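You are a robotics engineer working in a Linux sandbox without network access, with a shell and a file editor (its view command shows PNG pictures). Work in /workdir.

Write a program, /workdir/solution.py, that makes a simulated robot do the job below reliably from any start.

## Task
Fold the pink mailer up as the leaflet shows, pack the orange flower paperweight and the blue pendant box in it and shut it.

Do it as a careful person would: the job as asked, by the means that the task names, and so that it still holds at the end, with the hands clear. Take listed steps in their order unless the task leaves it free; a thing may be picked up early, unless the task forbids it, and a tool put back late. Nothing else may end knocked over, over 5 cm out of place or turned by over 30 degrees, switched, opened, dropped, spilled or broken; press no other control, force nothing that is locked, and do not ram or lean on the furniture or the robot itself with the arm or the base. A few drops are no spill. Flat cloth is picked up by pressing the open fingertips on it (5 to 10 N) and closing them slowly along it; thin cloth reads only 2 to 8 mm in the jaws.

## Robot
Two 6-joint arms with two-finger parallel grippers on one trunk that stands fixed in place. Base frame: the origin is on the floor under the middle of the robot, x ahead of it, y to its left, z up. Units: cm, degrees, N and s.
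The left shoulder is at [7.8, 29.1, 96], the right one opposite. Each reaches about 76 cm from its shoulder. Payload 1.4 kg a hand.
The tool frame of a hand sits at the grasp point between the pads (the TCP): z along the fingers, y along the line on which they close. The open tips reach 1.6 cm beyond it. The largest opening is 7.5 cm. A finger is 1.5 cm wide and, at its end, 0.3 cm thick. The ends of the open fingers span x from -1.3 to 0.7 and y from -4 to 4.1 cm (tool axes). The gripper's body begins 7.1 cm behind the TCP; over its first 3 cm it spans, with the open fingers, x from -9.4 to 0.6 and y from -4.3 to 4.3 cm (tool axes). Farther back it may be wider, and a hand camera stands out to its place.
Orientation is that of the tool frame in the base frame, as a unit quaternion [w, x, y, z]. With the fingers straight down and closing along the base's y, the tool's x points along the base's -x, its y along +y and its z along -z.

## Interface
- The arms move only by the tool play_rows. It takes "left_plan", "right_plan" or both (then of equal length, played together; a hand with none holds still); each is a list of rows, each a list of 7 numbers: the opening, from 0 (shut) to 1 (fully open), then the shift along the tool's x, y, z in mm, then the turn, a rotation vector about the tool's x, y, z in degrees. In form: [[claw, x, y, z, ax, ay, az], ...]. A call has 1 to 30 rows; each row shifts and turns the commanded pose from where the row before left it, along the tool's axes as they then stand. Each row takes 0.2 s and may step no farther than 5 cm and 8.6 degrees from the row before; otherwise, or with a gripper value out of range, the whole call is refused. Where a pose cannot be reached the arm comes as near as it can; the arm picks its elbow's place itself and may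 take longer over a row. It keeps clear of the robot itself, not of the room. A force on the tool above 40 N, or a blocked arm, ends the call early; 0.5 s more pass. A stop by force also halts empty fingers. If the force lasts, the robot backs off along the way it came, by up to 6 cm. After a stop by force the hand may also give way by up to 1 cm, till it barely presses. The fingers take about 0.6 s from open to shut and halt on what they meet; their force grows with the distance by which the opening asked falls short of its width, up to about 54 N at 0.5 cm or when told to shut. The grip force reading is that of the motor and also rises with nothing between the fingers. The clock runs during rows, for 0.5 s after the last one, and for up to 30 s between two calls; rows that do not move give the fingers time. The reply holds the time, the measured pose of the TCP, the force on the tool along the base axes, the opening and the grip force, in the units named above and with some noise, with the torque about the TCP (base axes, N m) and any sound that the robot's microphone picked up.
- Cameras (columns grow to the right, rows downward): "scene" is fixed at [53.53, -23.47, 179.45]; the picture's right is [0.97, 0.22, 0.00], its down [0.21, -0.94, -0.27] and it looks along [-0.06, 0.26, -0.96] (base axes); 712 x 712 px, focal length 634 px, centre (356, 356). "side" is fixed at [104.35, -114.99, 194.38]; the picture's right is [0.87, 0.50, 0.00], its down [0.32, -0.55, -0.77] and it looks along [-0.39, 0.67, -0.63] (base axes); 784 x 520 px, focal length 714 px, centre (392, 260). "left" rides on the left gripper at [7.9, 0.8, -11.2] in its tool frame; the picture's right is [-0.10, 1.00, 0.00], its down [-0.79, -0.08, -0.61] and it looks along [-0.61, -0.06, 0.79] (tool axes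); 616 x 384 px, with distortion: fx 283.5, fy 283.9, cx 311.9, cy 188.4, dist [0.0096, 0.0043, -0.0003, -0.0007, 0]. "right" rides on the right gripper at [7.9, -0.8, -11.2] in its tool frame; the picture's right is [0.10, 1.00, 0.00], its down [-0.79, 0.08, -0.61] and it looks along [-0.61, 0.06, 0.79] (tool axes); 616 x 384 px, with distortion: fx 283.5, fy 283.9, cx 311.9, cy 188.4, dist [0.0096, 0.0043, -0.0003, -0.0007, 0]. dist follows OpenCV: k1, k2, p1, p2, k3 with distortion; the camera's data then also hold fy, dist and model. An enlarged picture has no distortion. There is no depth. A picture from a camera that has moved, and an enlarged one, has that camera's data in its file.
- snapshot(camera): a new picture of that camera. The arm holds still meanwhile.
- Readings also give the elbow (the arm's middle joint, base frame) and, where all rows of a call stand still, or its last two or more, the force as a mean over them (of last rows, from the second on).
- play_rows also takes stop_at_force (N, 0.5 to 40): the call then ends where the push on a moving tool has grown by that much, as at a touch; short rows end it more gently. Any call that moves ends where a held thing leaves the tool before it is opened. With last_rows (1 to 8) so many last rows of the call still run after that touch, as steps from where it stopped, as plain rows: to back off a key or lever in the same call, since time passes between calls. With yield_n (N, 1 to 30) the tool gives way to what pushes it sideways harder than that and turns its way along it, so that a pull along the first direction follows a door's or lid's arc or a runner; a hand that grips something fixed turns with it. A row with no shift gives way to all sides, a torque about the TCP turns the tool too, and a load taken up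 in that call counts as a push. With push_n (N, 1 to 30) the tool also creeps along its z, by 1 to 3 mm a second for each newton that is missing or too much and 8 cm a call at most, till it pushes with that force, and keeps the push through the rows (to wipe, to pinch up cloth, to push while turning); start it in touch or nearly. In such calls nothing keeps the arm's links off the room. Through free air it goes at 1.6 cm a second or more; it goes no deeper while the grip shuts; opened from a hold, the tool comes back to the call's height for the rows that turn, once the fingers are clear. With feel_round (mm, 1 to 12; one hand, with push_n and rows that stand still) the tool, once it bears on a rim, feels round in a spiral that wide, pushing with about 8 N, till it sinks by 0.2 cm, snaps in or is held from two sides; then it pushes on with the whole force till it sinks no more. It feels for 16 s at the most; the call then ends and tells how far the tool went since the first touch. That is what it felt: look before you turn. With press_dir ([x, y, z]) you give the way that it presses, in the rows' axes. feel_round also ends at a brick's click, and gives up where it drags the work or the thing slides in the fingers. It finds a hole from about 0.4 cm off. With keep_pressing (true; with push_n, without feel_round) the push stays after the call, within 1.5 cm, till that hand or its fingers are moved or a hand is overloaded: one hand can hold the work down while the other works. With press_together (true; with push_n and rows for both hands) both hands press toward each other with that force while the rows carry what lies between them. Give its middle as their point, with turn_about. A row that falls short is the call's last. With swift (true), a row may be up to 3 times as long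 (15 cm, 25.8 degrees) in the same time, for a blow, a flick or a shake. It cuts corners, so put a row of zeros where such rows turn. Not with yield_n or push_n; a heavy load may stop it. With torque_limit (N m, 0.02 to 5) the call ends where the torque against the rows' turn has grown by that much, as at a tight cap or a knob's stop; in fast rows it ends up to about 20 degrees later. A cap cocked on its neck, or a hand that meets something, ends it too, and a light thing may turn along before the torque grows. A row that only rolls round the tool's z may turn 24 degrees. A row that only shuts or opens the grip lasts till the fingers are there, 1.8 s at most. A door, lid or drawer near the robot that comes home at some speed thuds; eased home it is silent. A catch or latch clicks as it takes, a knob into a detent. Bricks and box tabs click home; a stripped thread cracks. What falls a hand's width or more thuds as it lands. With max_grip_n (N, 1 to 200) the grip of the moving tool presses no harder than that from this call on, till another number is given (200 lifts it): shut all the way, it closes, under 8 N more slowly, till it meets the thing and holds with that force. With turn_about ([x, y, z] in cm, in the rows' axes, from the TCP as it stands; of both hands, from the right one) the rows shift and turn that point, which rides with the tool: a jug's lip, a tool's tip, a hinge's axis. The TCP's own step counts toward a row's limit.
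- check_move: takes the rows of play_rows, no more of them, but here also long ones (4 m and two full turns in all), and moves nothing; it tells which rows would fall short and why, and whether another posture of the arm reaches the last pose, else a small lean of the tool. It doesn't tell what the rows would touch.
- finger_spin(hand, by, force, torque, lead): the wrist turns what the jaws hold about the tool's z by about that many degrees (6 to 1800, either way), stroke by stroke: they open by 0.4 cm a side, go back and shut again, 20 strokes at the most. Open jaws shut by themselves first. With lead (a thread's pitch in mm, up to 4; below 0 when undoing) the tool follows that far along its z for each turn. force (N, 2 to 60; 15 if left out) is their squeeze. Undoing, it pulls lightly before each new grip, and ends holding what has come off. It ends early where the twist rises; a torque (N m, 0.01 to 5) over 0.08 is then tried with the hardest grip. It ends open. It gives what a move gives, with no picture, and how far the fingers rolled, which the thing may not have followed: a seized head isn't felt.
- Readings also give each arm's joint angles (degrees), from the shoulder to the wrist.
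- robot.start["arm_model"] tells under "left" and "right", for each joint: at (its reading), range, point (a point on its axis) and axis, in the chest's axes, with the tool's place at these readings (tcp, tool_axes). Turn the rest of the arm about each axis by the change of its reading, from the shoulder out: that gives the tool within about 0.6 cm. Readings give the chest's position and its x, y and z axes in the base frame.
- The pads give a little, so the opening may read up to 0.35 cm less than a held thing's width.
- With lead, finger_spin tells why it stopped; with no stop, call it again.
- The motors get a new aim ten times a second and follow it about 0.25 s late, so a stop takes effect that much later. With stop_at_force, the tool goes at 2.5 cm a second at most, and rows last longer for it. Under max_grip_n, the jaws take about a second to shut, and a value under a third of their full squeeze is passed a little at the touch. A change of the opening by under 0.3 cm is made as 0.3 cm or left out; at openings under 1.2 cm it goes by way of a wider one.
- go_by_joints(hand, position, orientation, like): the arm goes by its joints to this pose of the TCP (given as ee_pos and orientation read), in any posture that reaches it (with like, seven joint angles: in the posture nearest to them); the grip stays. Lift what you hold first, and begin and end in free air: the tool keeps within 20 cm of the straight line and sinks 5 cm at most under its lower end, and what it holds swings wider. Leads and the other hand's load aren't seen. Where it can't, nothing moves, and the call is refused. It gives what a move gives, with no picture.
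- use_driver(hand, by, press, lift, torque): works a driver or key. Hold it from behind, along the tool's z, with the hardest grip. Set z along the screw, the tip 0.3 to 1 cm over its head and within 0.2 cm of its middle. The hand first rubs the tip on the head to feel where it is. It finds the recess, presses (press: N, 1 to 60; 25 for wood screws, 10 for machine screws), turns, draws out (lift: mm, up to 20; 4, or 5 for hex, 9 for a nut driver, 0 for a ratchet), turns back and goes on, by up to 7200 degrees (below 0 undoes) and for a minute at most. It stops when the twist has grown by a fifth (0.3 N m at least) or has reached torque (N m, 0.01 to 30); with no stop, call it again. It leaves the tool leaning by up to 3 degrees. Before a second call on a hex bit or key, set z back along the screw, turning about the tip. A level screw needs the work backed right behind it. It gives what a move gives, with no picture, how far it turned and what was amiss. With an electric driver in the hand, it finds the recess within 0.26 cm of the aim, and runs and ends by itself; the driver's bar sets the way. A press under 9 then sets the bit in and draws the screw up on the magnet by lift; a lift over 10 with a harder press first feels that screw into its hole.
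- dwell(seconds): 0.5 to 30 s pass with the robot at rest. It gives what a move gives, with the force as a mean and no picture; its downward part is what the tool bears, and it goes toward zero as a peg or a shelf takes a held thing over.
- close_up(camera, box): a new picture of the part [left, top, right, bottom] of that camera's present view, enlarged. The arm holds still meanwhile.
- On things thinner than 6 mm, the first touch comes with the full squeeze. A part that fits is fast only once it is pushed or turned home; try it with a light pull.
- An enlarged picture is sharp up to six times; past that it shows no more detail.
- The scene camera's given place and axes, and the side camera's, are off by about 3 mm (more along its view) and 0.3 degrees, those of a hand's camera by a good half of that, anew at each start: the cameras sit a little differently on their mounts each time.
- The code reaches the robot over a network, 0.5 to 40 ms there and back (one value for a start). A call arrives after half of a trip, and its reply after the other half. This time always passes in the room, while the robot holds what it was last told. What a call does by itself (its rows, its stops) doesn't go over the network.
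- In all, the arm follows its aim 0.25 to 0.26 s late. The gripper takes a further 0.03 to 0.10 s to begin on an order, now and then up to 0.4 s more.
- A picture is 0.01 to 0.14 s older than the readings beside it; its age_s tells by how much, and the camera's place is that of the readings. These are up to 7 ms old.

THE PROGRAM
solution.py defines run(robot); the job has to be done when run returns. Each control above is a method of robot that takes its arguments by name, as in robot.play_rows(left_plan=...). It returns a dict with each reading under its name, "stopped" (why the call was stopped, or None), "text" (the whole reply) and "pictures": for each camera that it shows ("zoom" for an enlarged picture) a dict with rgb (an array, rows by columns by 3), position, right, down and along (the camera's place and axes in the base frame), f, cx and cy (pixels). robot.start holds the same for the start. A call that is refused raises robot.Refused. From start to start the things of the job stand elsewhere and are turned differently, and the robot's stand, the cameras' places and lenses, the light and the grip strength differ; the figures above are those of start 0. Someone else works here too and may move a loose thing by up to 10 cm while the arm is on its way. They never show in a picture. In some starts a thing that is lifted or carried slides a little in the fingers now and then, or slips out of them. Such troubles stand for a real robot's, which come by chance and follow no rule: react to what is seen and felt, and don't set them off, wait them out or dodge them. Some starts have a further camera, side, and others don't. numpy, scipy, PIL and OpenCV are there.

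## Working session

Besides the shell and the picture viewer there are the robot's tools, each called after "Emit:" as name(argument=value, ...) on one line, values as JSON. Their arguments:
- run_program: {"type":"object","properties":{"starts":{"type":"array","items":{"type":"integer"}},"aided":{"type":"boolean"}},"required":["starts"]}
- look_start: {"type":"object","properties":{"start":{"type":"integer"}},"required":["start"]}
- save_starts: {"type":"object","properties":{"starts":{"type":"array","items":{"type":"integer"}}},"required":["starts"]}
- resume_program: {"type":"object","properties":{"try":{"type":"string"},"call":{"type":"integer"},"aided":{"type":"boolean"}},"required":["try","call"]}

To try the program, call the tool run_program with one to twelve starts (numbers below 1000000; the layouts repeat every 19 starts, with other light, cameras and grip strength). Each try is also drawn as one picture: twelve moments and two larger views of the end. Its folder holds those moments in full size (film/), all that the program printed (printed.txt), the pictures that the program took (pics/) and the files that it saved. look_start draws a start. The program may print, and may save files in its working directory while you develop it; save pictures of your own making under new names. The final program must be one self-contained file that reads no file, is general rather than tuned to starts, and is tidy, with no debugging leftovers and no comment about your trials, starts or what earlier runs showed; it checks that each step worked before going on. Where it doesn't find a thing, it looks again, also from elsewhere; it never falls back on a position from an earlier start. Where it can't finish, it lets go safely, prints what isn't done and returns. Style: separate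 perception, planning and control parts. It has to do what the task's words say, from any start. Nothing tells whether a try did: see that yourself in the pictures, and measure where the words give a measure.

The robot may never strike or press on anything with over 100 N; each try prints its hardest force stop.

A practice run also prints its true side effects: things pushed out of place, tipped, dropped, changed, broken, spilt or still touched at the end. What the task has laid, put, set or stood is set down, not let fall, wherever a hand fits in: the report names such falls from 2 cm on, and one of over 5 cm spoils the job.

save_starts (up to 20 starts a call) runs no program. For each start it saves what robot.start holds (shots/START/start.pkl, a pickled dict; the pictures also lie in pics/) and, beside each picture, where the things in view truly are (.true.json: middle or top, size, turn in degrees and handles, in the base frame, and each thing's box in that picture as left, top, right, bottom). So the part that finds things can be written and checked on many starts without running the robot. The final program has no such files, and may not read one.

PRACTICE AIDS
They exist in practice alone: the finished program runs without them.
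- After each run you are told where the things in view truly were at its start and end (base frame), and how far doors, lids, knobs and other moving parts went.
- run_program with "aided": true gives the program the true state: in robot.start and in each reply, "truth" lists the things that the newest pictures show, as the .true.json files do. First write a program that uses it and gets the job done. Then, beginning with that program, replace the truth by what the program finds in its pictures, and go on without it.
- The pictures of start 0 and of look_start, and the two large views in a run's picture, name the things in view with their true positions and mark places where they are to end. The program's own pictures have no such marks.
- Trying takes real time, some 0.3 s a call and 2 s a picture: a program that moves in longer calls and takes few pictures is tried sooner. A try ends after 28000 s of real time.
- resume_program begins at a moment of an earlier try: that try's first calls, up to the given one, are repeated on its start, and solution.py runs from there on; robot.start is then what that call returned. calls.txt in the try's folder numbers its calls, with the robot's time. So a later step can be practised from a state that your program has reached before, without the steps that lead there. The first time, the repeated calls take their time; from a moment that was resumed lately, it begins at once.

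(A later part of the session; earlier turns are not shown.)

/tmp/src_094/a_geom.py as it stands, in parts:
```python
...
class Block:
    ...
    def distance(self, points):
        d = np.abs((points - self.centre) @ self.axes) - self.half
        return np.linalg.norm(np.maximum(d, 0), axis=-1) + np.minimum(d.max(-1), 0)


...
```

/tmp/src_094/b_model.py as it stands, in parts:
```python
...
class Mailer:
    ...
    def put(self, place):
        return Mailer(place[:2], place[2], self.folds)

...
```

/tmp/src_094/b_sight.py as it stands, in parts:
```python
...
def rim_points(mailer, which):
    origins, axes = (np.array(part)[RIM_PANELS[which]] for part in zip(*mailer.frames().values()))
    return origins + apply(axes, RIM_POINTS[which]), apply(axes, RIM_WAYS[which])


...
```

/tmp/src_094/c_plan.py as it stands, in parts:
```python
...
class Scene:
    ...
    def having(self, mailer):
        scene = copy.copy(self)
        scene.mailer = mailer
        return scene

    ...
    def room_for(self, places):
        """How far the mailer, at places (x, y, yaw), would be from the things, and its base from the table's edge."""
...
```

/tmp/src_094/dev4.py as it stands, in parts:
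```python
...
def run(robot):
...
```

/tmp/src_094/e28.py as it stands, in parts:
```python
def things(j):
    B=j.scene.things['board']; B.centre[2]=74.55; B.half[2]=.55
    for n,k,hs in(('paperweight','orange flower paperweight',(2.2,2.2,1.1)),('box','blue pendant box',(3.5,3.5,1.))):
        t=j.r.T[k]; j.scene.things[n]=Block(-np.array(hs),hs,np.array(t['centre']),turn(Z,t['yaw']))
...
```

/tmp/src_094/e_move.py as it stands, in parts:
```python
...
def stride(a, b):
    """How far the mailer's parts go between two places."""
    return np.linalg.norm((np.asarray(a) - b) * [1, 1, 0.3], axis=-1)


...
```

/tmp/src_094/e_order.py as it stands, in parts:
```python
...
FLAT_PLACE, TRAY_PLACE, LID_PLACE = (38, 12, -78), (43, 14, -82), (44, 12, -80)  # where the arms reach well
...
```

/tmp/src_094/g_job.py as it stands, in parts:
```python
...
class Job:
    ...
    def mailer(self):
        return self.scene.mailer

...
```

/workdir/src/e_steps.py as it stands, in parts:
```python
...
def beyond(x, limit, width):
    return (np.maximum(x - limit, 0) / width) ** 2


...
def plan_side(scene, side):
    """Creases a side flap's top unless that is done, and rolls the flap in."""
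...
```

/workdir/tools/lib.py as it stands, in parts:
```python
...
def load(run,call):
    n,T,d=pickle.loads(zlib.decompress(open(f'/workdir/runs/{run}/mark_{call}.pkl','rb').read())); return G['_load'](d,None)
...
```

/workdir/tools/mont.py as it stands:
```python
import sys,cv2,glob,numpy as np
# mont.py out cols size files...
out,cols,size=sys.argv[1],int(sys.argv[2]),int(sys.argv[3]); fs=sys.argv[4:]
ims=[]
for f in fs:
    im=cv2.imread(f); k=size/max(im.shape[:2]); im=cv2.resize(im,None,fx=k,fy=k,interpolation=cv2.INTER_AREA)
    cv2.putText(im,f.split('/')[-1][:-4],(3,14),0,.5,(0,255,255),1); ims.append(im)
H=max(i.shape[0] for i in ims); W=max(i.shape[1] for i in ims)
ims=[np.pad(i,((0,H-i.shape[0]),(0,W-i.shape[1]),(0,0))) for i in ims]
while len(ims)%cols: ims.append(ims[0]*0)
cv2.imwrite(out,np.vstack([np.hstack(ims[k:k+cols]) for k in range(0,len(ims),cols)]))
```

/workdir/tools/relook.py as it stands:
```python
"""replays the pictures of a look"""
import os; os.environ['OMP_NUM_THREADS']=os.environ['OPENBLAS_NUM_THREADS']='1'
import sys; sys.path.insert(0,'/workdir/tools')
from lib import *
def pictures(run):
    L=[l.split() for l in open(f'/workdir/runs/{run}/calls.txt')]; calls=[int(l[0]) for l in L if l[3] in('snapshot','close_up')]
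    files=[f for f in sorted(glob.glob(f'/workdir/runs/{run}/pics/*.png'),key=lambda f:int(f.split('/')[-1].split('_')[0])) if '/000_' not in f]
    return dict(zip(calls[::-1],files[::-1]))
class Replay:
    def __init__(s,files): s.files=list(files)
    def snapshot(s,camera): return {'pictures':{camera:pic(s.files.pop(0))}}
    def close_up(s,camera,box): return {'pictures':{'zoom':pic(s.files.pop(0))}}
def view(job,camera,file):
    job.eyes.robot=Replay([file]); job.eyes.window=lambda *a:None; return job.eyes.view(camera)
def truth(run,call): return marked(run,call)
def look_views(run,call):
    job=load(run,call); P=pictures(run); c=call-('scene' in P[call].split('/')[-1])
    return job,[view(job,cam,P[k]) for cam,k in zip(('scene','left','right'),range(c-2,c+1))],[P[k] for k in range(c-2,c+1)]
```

View /workdir/pics/m.png

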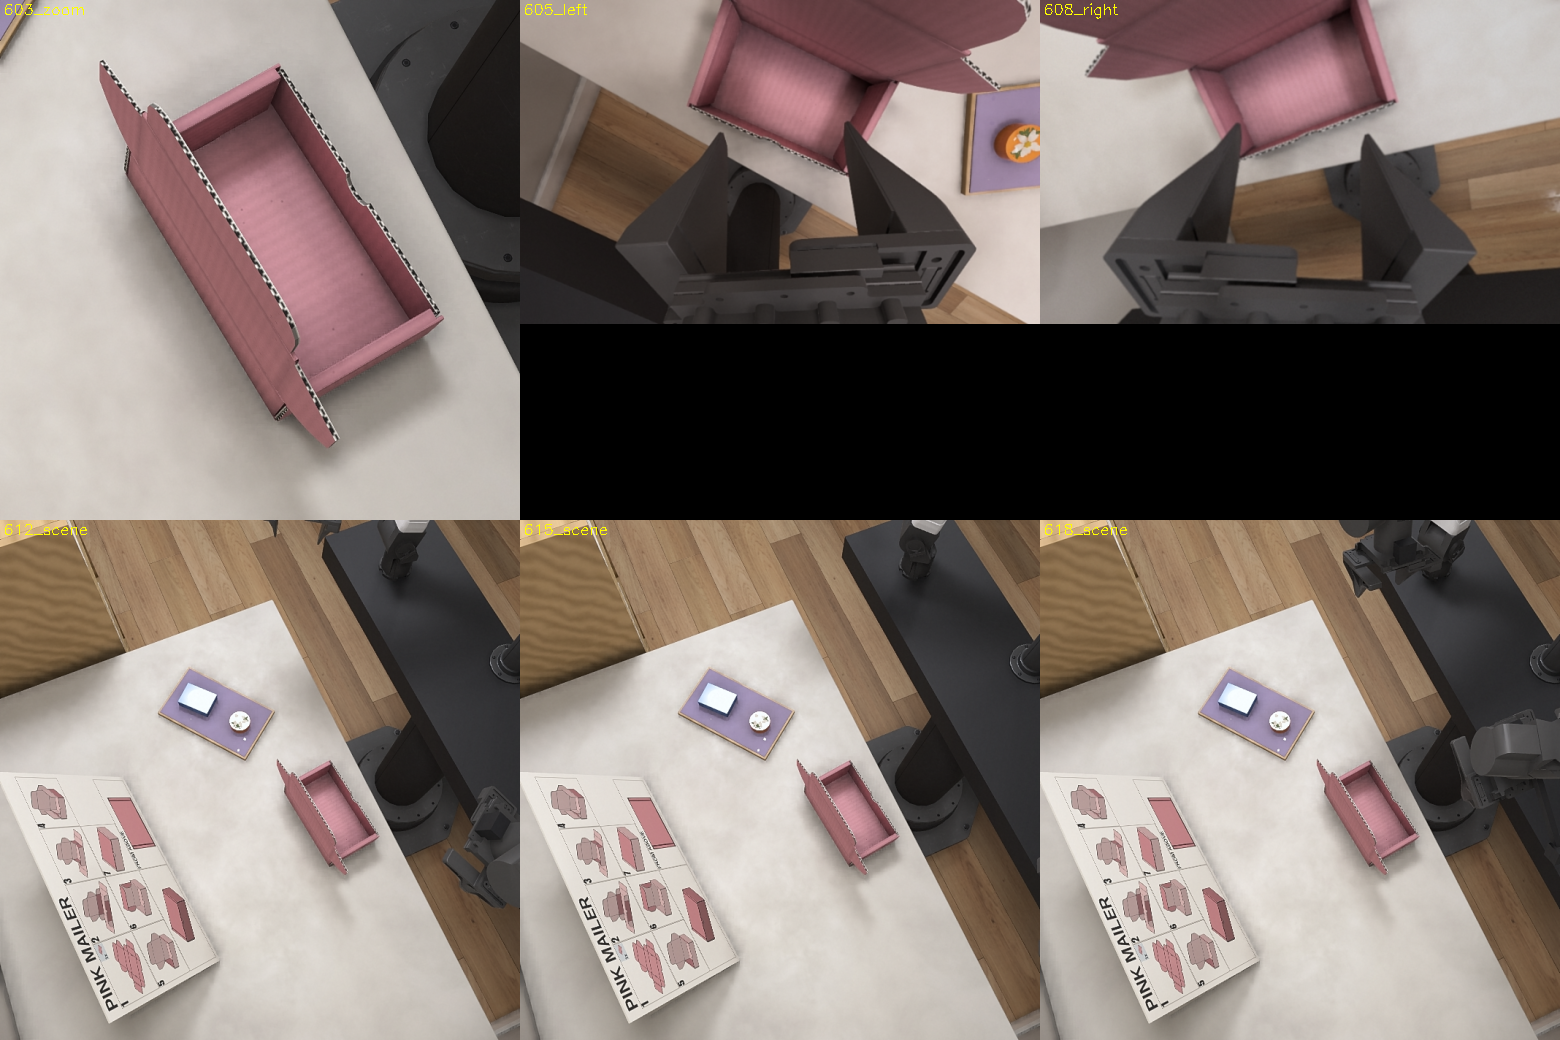

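```bash
cd /workdir && sed -n 1,110p src/c_plan.py
```

```text
# ============================================================================ planning

REST = np.array([-9, -12, 102, 78, 72, -66.0])  # an arm that is out of the way, with its camera on the work
NO_LOAD = np.zeros(6)
FLEX = 0.06  # cm by which a hand sinks, unread, for each newton with which its fingertips press down
EASY, FAIR, RISKY = 35, 60, 120  # costs of plans; from 46 on, some margin is used up


class Stuck(Exception):
    """A step can't be planned or didn't work."""


class Moved(Stuck):
    """A thing isn't where it was seen."""


def hand_attitudes():
    leans = [np.eye(3)]
    for tilt in range(8, 73, 8):
        count = 4 * max(2, round(tilt / 8 + 0.6))
        leans += [turn(np.array([cos(a), sin(a), 0]), tilt) for a in np.arange(count) * 360 / count]
    return np.array([lean @ turn(Z, roll) @ FINGERS_DOWN for lean in leans for roll in range(0, 360, 30)])


ATTITUDES = hand_attitudes()


def tip_reach(R, way, gap=0.0):
    """How far the fingertips' ends stand out from their middle along a way."""
    along = np.abs(way @ R)
    return 0.55 * along[..., 0] + (0.22 + gap / 2) * along[..., 1]


class Scene:
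    """What the arms have to keep clear of."""

    def __init__(self, mailer, things, table=None):
        self.mailer, self.things, self.table = mailer, things, table
        self.misreadings = {hand: Misreading(hand) for hand in SIDE}

    def having(self, mailer):
        scene = copy.copy(self)
        scene.mailer = mailer
        return scene

    def without(self, name):
        scene = copy.copy(self)
        scene.things = {other: block for other, block in self.things.items() if other != name}
        return scene

    def distance(self, points):
        """How far points are from the table, the mailer and the things."""
        things = [block.distance(points) for block in self.things.values()]
        return np.min([points[..., 2] - TABLE, *self.mailer.distances(points).values(), *things], 0)

    def room_for(self, places):
        """How far the mailer, at places (x, y, yaw), would be from the things, and its base from the table's edge."""
        mailer, places = self.mailer, np.asarray(places, float)
        origins, axes = np.insert(places[..., None, :2], 2, TABLE, -1), transpose(turn(Z, places[..., 2]))
        rim = origins + (rim_points(mailer, slice(None, None, 7))[0] - mailer.origin) @ mailer.axes @ axes
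        base = origins + PANELS["base"][3] @ axes
        outside = [block for block in self.things.values() if np.linalg.norm(block.centre - mailer.origin) > WALL_U]
        return np.min([-self.table.distance(base).max(-1)] + [block.distance(rim).min(-1) for block in (BEAM, *outside)], 0)

    def clearance(self, balls, mailer=None, touching=(), other=None):
        """Spare room of arm postures, in cm beyond what is needed."""
        room, near_tip = trunk_clearance(balls)[..., None], np.minimum(0.12 * FROM_TIP, 1)
        for name, block in self.things.items():
            gaps = block.distance(balls) - RADII - near_tip
            room = np.minimum(room, np.where(FROM_TIP < 8, 9, gaps) if name in touching else gaps)
        gaps = balls[..., 2] - TABLE
        for name, distance in (mailer or self.mailer).distances(balls).items():
            gaps = np.minimum(gaps, np.where(FROM_TIP < 7, 9, distance) if name in touching else distance)
        gaps = (gaps - RADII) / np.maximum(near_tip, 0.3) - 0.6
        room = np.minimum(room, np.where(FROM_TIP < (2 if touching else 0), 9, gaps)).min(-1)
        return room if other is None else np.minimum(room, arm_clearance(balls, other))


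def trunk_clearance(balls):
    shoulders = np.where(np.arange(len(RADII)) < len(UPPER_BALLS) + len(FORE_BALLS), np.inf, LEFT_SHOULDER.distance(np.abs(balls)))
    return (np.min([BEAM.distance(balls), MAST.distance(balls), shoulders], 0) - RADII)[..., 2:].min(-1) - 2


def arm_clearance(balls, other):
    """Spare room between postures of one arm and one or more of the other."""
    other = other.reshape(-1, 3)
    other = np.c_[other, np.resize(RADII, len(other))]
    other = np.float32(other[np.unique(np.round(other / 0.6), axis=0, return_index=True)[1]])
    near, far = np.float32(balls - other[0, :3]), other[:, :3] - other[0, :3]
    squares = (near**2).sum(-1)[..., None] + (far**2).sum(-1) - 2 * near @ far.T
    return ((np.sqrt(np.abs(squares)) - other[:, 3]).min(-1) - RADII).min(-1) - 1.3


def tightness(room):
    return np.where(room < 0, 40 - 20 * room, 0) + 1.5 * np.maximum(2 - room, 0) ** 2


class Station:
    """A place that the fingertips have to pass, with what is asked of the hand there.

    place and liking are functions of the hand's attitudes; liking is a cost, about 1 for a fair one.
    load is the push that is planned there, strain the hardest that it may come to.
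    """

    def __init__(self, place, liking, gap=0.0, mailer=None, touching=(), load=NO_LOAD, steady=1.0, turned=np.eye(3), attitudes=None):
        self.place = place if callable(place) else lambda R: np.broadcast_to(place, R.shape[:-1])
        self.liking, self.gap, self.mailer, self.touching, self.steady = liking, gap, mailer, touching, steady
        self.load, self.turned, self.attitudes = np.r_[load, 0, 0, 0][:6], turned, attitudes
```

```bash
cd /workdir && ./py 500 <<'EOF'
from lib import *
import time
job=load('094_start53',470); scene=job.scene; print(scene.mailer.place,{k:round(v) for k,v in scene.mailer.folds.items() if abs(v)>5})
fav=np.array(TRAY_PLACE)
places = fav + np.array([(x, y, yaw) for x in range(-14, 9, 2) for y in range(-36, 16, 3) for yaw in range(-48, 49, 8)])
room = scene.room_for(places)
rank = np.linalg.norm((places - fav) * [1, 0.5, 0.35], axis=1) + beyond(-room, -4, 1.2) + np.where(room < 0.6, np.inf, 0)
print(np.isfinite(rank).sum(), 'x>=38:',(np.isfinite(rank)&(places[:,0]>=38)).sum())
t=time.time()
for c in range(60):
    i=rank.argmin(); place=places[i]; r=rank[i]
    rank += 8 * np.exp(-(stride(places, place) / 4.5) ** 2); rank[i]=np.inf
    print('%d %s r%.1f c%.0f;'%(c,','.join(map(str,place)),room[i],plan_side(scene.having(scene.mailer.put(place)),'right').cost),end=' ')
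print(time.time()-t)
EOF
```

```text
[ 32.69  23.01 -66.21] {'front wall': 89, 'back wall': 35, 'right front ear': 89, 'right back ear': 89, 'right inner wall': 19, 'left front ear': 93, 'left back ear': 91, 'left inner wall': 20, 'left lid wing': 7}
271 x>=38: 8
0 33,20,-90 r3.1 c472; 1 33,23,-66 r2.6 c371; 2 35,17,-106 r2.5 c439; 3 31,26,-90 r2.9 c411; 4 29,11,-98 r2.8 c657; 5 29,20,-74 r3.8 c512; 6 41,14,-42 r1.6 c2925; 7 35,14,-122 r3.1 c900; 8 37,20,-74 r0.6 c268; 9 35,20,-42 r2.2 c584; 10 29,20,-106 r4.8 c834; 11 29,26,-58 r3.5 c397; 12 29,29,-82 r2.6 c798; 13 29,11,-122 r3.7 c1435; 14 37,20,-98 r1.1 c187; 15 29,20,-50 r3.2 c321; 16 29,17,-90 r3.3 c624; 17 29,26,-106 r2.4 c1144; 18 33,8,-106 r0.8 c552; 19 31,20,-130 r2.6 c1323; 20 35,17,-66 r0.6 c469; 21 37,17,-34 r2.7 c3830; 22 31,26,-34 r2.4 c2934; 23 47,8,-34 r0.8 c7187; 24 39,11,-130 r1.1 c1137; 25 33,5,-130 r1.6 c1440; 26 29,29,-66 r2.3 c539; 27 35,23,-82 r1.6 c326; 28 31,14,-106 r3.5 c707; 29 29,8,-90 r0.6 c631; 30 29,23,-122 r2.7 c1283; 31 29,20,-34 r2.7 c539; 32 43,11,-34 r1.0 c5358; 33 37,20,-50 r1.2 c307; 34 29,29,-42 r2.3 c423; 35 29,17,-66 r1.3 c479; 36 29,14,-130 r3.2 c1423; 37 29,29,-98 r2.0 c1119; 38 37,17,-106 r1.2 c220; 39 29,14,-42 r0.6 c444; 40 29,23,-82 r5.7 c569; 41 31,5,-114 r0.7 c968; 42 35,14,-130 r3.0 c1284; 43 39,14,-34 r2.2 c4440; 44 33,23,-50 r2.8 c313; 45 29,8,-130 r2.6 c1487; 46 33,23,-106 r1.2 c472; 47 29,14,-98 r3.4 c652; 48 29,26,-130 r0.9 c1389; 49 37,20,-66 r0.6 c264; 50 29,29,-58 r2.4 c435; 51 29,17,-122 r3.7 c1362; 52 29,17,-82 r2.3 c583; 53 35,11,-114 r1.3 c604; 54 37,20,-90 r0.6 c311; 55 33,23,-34 r2.6 c3352; 56 29,8,-98 r1.7 c659; 57 33,26,-74 r1.1 c371; 58 29,29,-34 r2.3 c2734; 59 29,14,-34 r0.6 c481; 9.304566144943237
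```

```bash
cd /workdir && ./py 500 <<'EOF'
from lib import *
import time
job=load('094_start53',470); scene=job.scene
print({k:(b.centre.round(0)) for k,b in scene.things.items()})
print(scene.room_for([(42.64,17.89,-58.68),(42.8,18.3,-59)]))
fav=np.array(TRAY_PLACE); rng=np.random.default_rng(0)
t=time.time(); places=fav+rng.uniform([-14,-36,-48],[9,16,48],(30000,3)); room=scene.room_for(places); print(time.time()-t)
for lim in (0.6,0.3,0,-0.3):
    ok=(room>lim)&(places[:,0]>38); print(lim,ok.sum())
ok=(room>-0.3)&(places[:,0]>38)&(places[:,2]<-44)&(places[:,2]>-118)
for p,r in list(zip(places[ok],room[ok]))[:70]:
    print('%.0f,%.0f,%.0f r%.1f c%.0f;'%(*p,r,plan_side(scene.having(scene.mailer.put(p)),'right').cost),end=' ')
EOF
```

```text
{'leaflet': array([64., 43., 81.]), 'wall': array([ -8.,  77., 134.]), 'board': array([ 46., -10.,  75.]), 'blue pendant box': array([43., -7., 76.]), 'orange flower paperweight': array([ 50., -15.,  76.])}
[-1.31 -1.64]
4.338298320770264
0.6 141
0.3 255
0 393
-0.3 609
38,21,-70 r0.1 c232; 39,18,-82 r0.3 c437; 38,19,-85 r0.3 c281; 39,13,-103 r-0.2 c433; 40,17,-79 r-0.1 c471; 40,15,-113 r0.1 c429; 40,17,-47 r1.0 c665; 38,22,-52 r0.2 c224; 39,20,-46 r0.4 c640; 40,17,-52 r0.1 c293; 39,14,-109 r-0.2 c440; 39,11,-117 r-0.2 c500; 38,13,-112 r-0.2 c480; 41,15,-108 r-0.2 c424; 39,18,-80 r0.6 c468; 39,20,-50 r0.6 c290; 39,19,-49 r0.5 c469; 45,10,-50 r-0.1 c893; 39,16,-110 r-0.1 c201; 39,21,-96 r-0.2 c119; 46,10,-50 r0.2 c2918; 39,17,-45 r1.5 c712; 40,17,-95 r-0.2 c176; 39,17,-73 r0.2 c456; 49,6,-52 r0.1 c3665; 39,21,-67 r-0.3 c208; 38,18,-94 r0.3 c251; 43,16,-84 r-0.2 c471; 40,14,-105 r-0.2 c430; 38,16,-106 r0.3 c182; 38,20,-77 r0.4 c239; 39,17,-73 r0.5 c450; 39,15,-105 r-0.2 c419; 40,20,-92 r0.1 c53; 41,19,-88 r-0.3 c419; 41,17,-76 r-0.1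 c441; 48,9,-56 r0.1 c779; 39,13,-116 r0.1 c483; 41,14,-47 r0.7 c712; 39,18,-45 r0.9 c758; 38,20,-101 r-0.1 c152; 39,19,-62 r0.2 c199; 39,17,-88 r-0.2 c443; 39,20,-85 r0.3 c198; 47,10,-45 r-0.3 c4973; 38,13,-110 r-0.2 c473; 39,20,-65 r0.2 c209; 40,19,-80 r0.5 c455; 41,16,-57 r-0.2 c202; 50,6,-47 r0.2 c4993; 46,10,-53 r-0.1 c778; 39,20,-86 r0.3 c212; 45,13,-56 r0.1 c439; 39,16,-113 r0.2 c428; 39,16,-87 r-0.3 c453; 38,20,-63 r0.3 c212; 41,17,-46 r0.2 c826; 40,18,-88 r-0.2 c419; 39,18,-51 r0.2 c301; 40,14,-47 r-0.3 c630; 40,13,-106 r-0.2 c466; 39,20,-47 r0.1 c624; 49,6,-51 r-0.1 c3504; 40,17,-79 r0.2 c471; 50,5,-52 r0.5 c4096; 48,9,-51 r-0.2 c3890; 39,17,-102 r0.3 c178; 40,16,-107 r-0.2 c204; 40,16,-44 r1.1 c942; 39,20,-57 r0.3 c135; 
```

```bash
cd /workdir && ./py 500 <<'EOF'
from relook import *
import time,subprocess
P=pictures('094_start53'); ks=[k for k in P if 'scene' in P[k].split('/')[-1]]
near=lambda c:P[min(ks,key=lambda k:abs(k-c))]
subprocess.run(['python3','tools/mont.py','pics/m.png','3','600',near(63),near(470),near(632)])
job=load('094_start53',470); scene=job.scene
m=scene.mailer.put((42.64,17.89,-58.68)); rim=rim_points(m,slice(None,None,7))[0]
for k,b in scene.things.items():
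    d=b.distance(rim); print(k,d.min().round(1),((rim[d.argmin()]-m.origin)@m.axes).round(1))
fav=np.array(TRAY_PLACE); rng=np.random.default_rng(0)
places=fav+rng.uniform([-14,-36,-48],[9,16,48],(12000,3)); room=scene.room_for(places)
ok=(room>0.3)&(places[:,0]>33)
res=[(plan_side(scene.having(scene.mailer.put(p)),'left').cost,p,r) for p,r in list(zip(places[ok],room[ok]))[:200]]
for c,p,r in sorted(res,key=lambda x:x[0])[:12]: print('%.0f,%.0f,%.0f r%.1f c%.0f;'%(*p,r,c),end=' ')
EOF
```

```text
leaflet -1.3 [-4.2 21.5 11.5]
wall 42.7 [-19.5  -3.6   2.3]
board 1.2 [17.  -4.7  0.8]
blue pendant box 5.5 [19.2 -4.6  1.9]
orange flower paperweight 11.4 [19.2 -4.6  1.9]
39,18,-82 r0.3 c52; 39,18,-80 r0.6 c54; 40,19,-80 r0.5 c55; 38,19,-85 r0.3 c122; 38,21,-80 r0.5 c194; 39,17,-73 r0.5 c231; 34,8,-104 r0.3 c291; 39,20,-86 r0.3 c429; 39,20,-85 r0.3 c430; 38,19,-78 r0.6 c441; 37,22,-82 r0.5 c478; 47,8,-41 r0.5 c506; 
```

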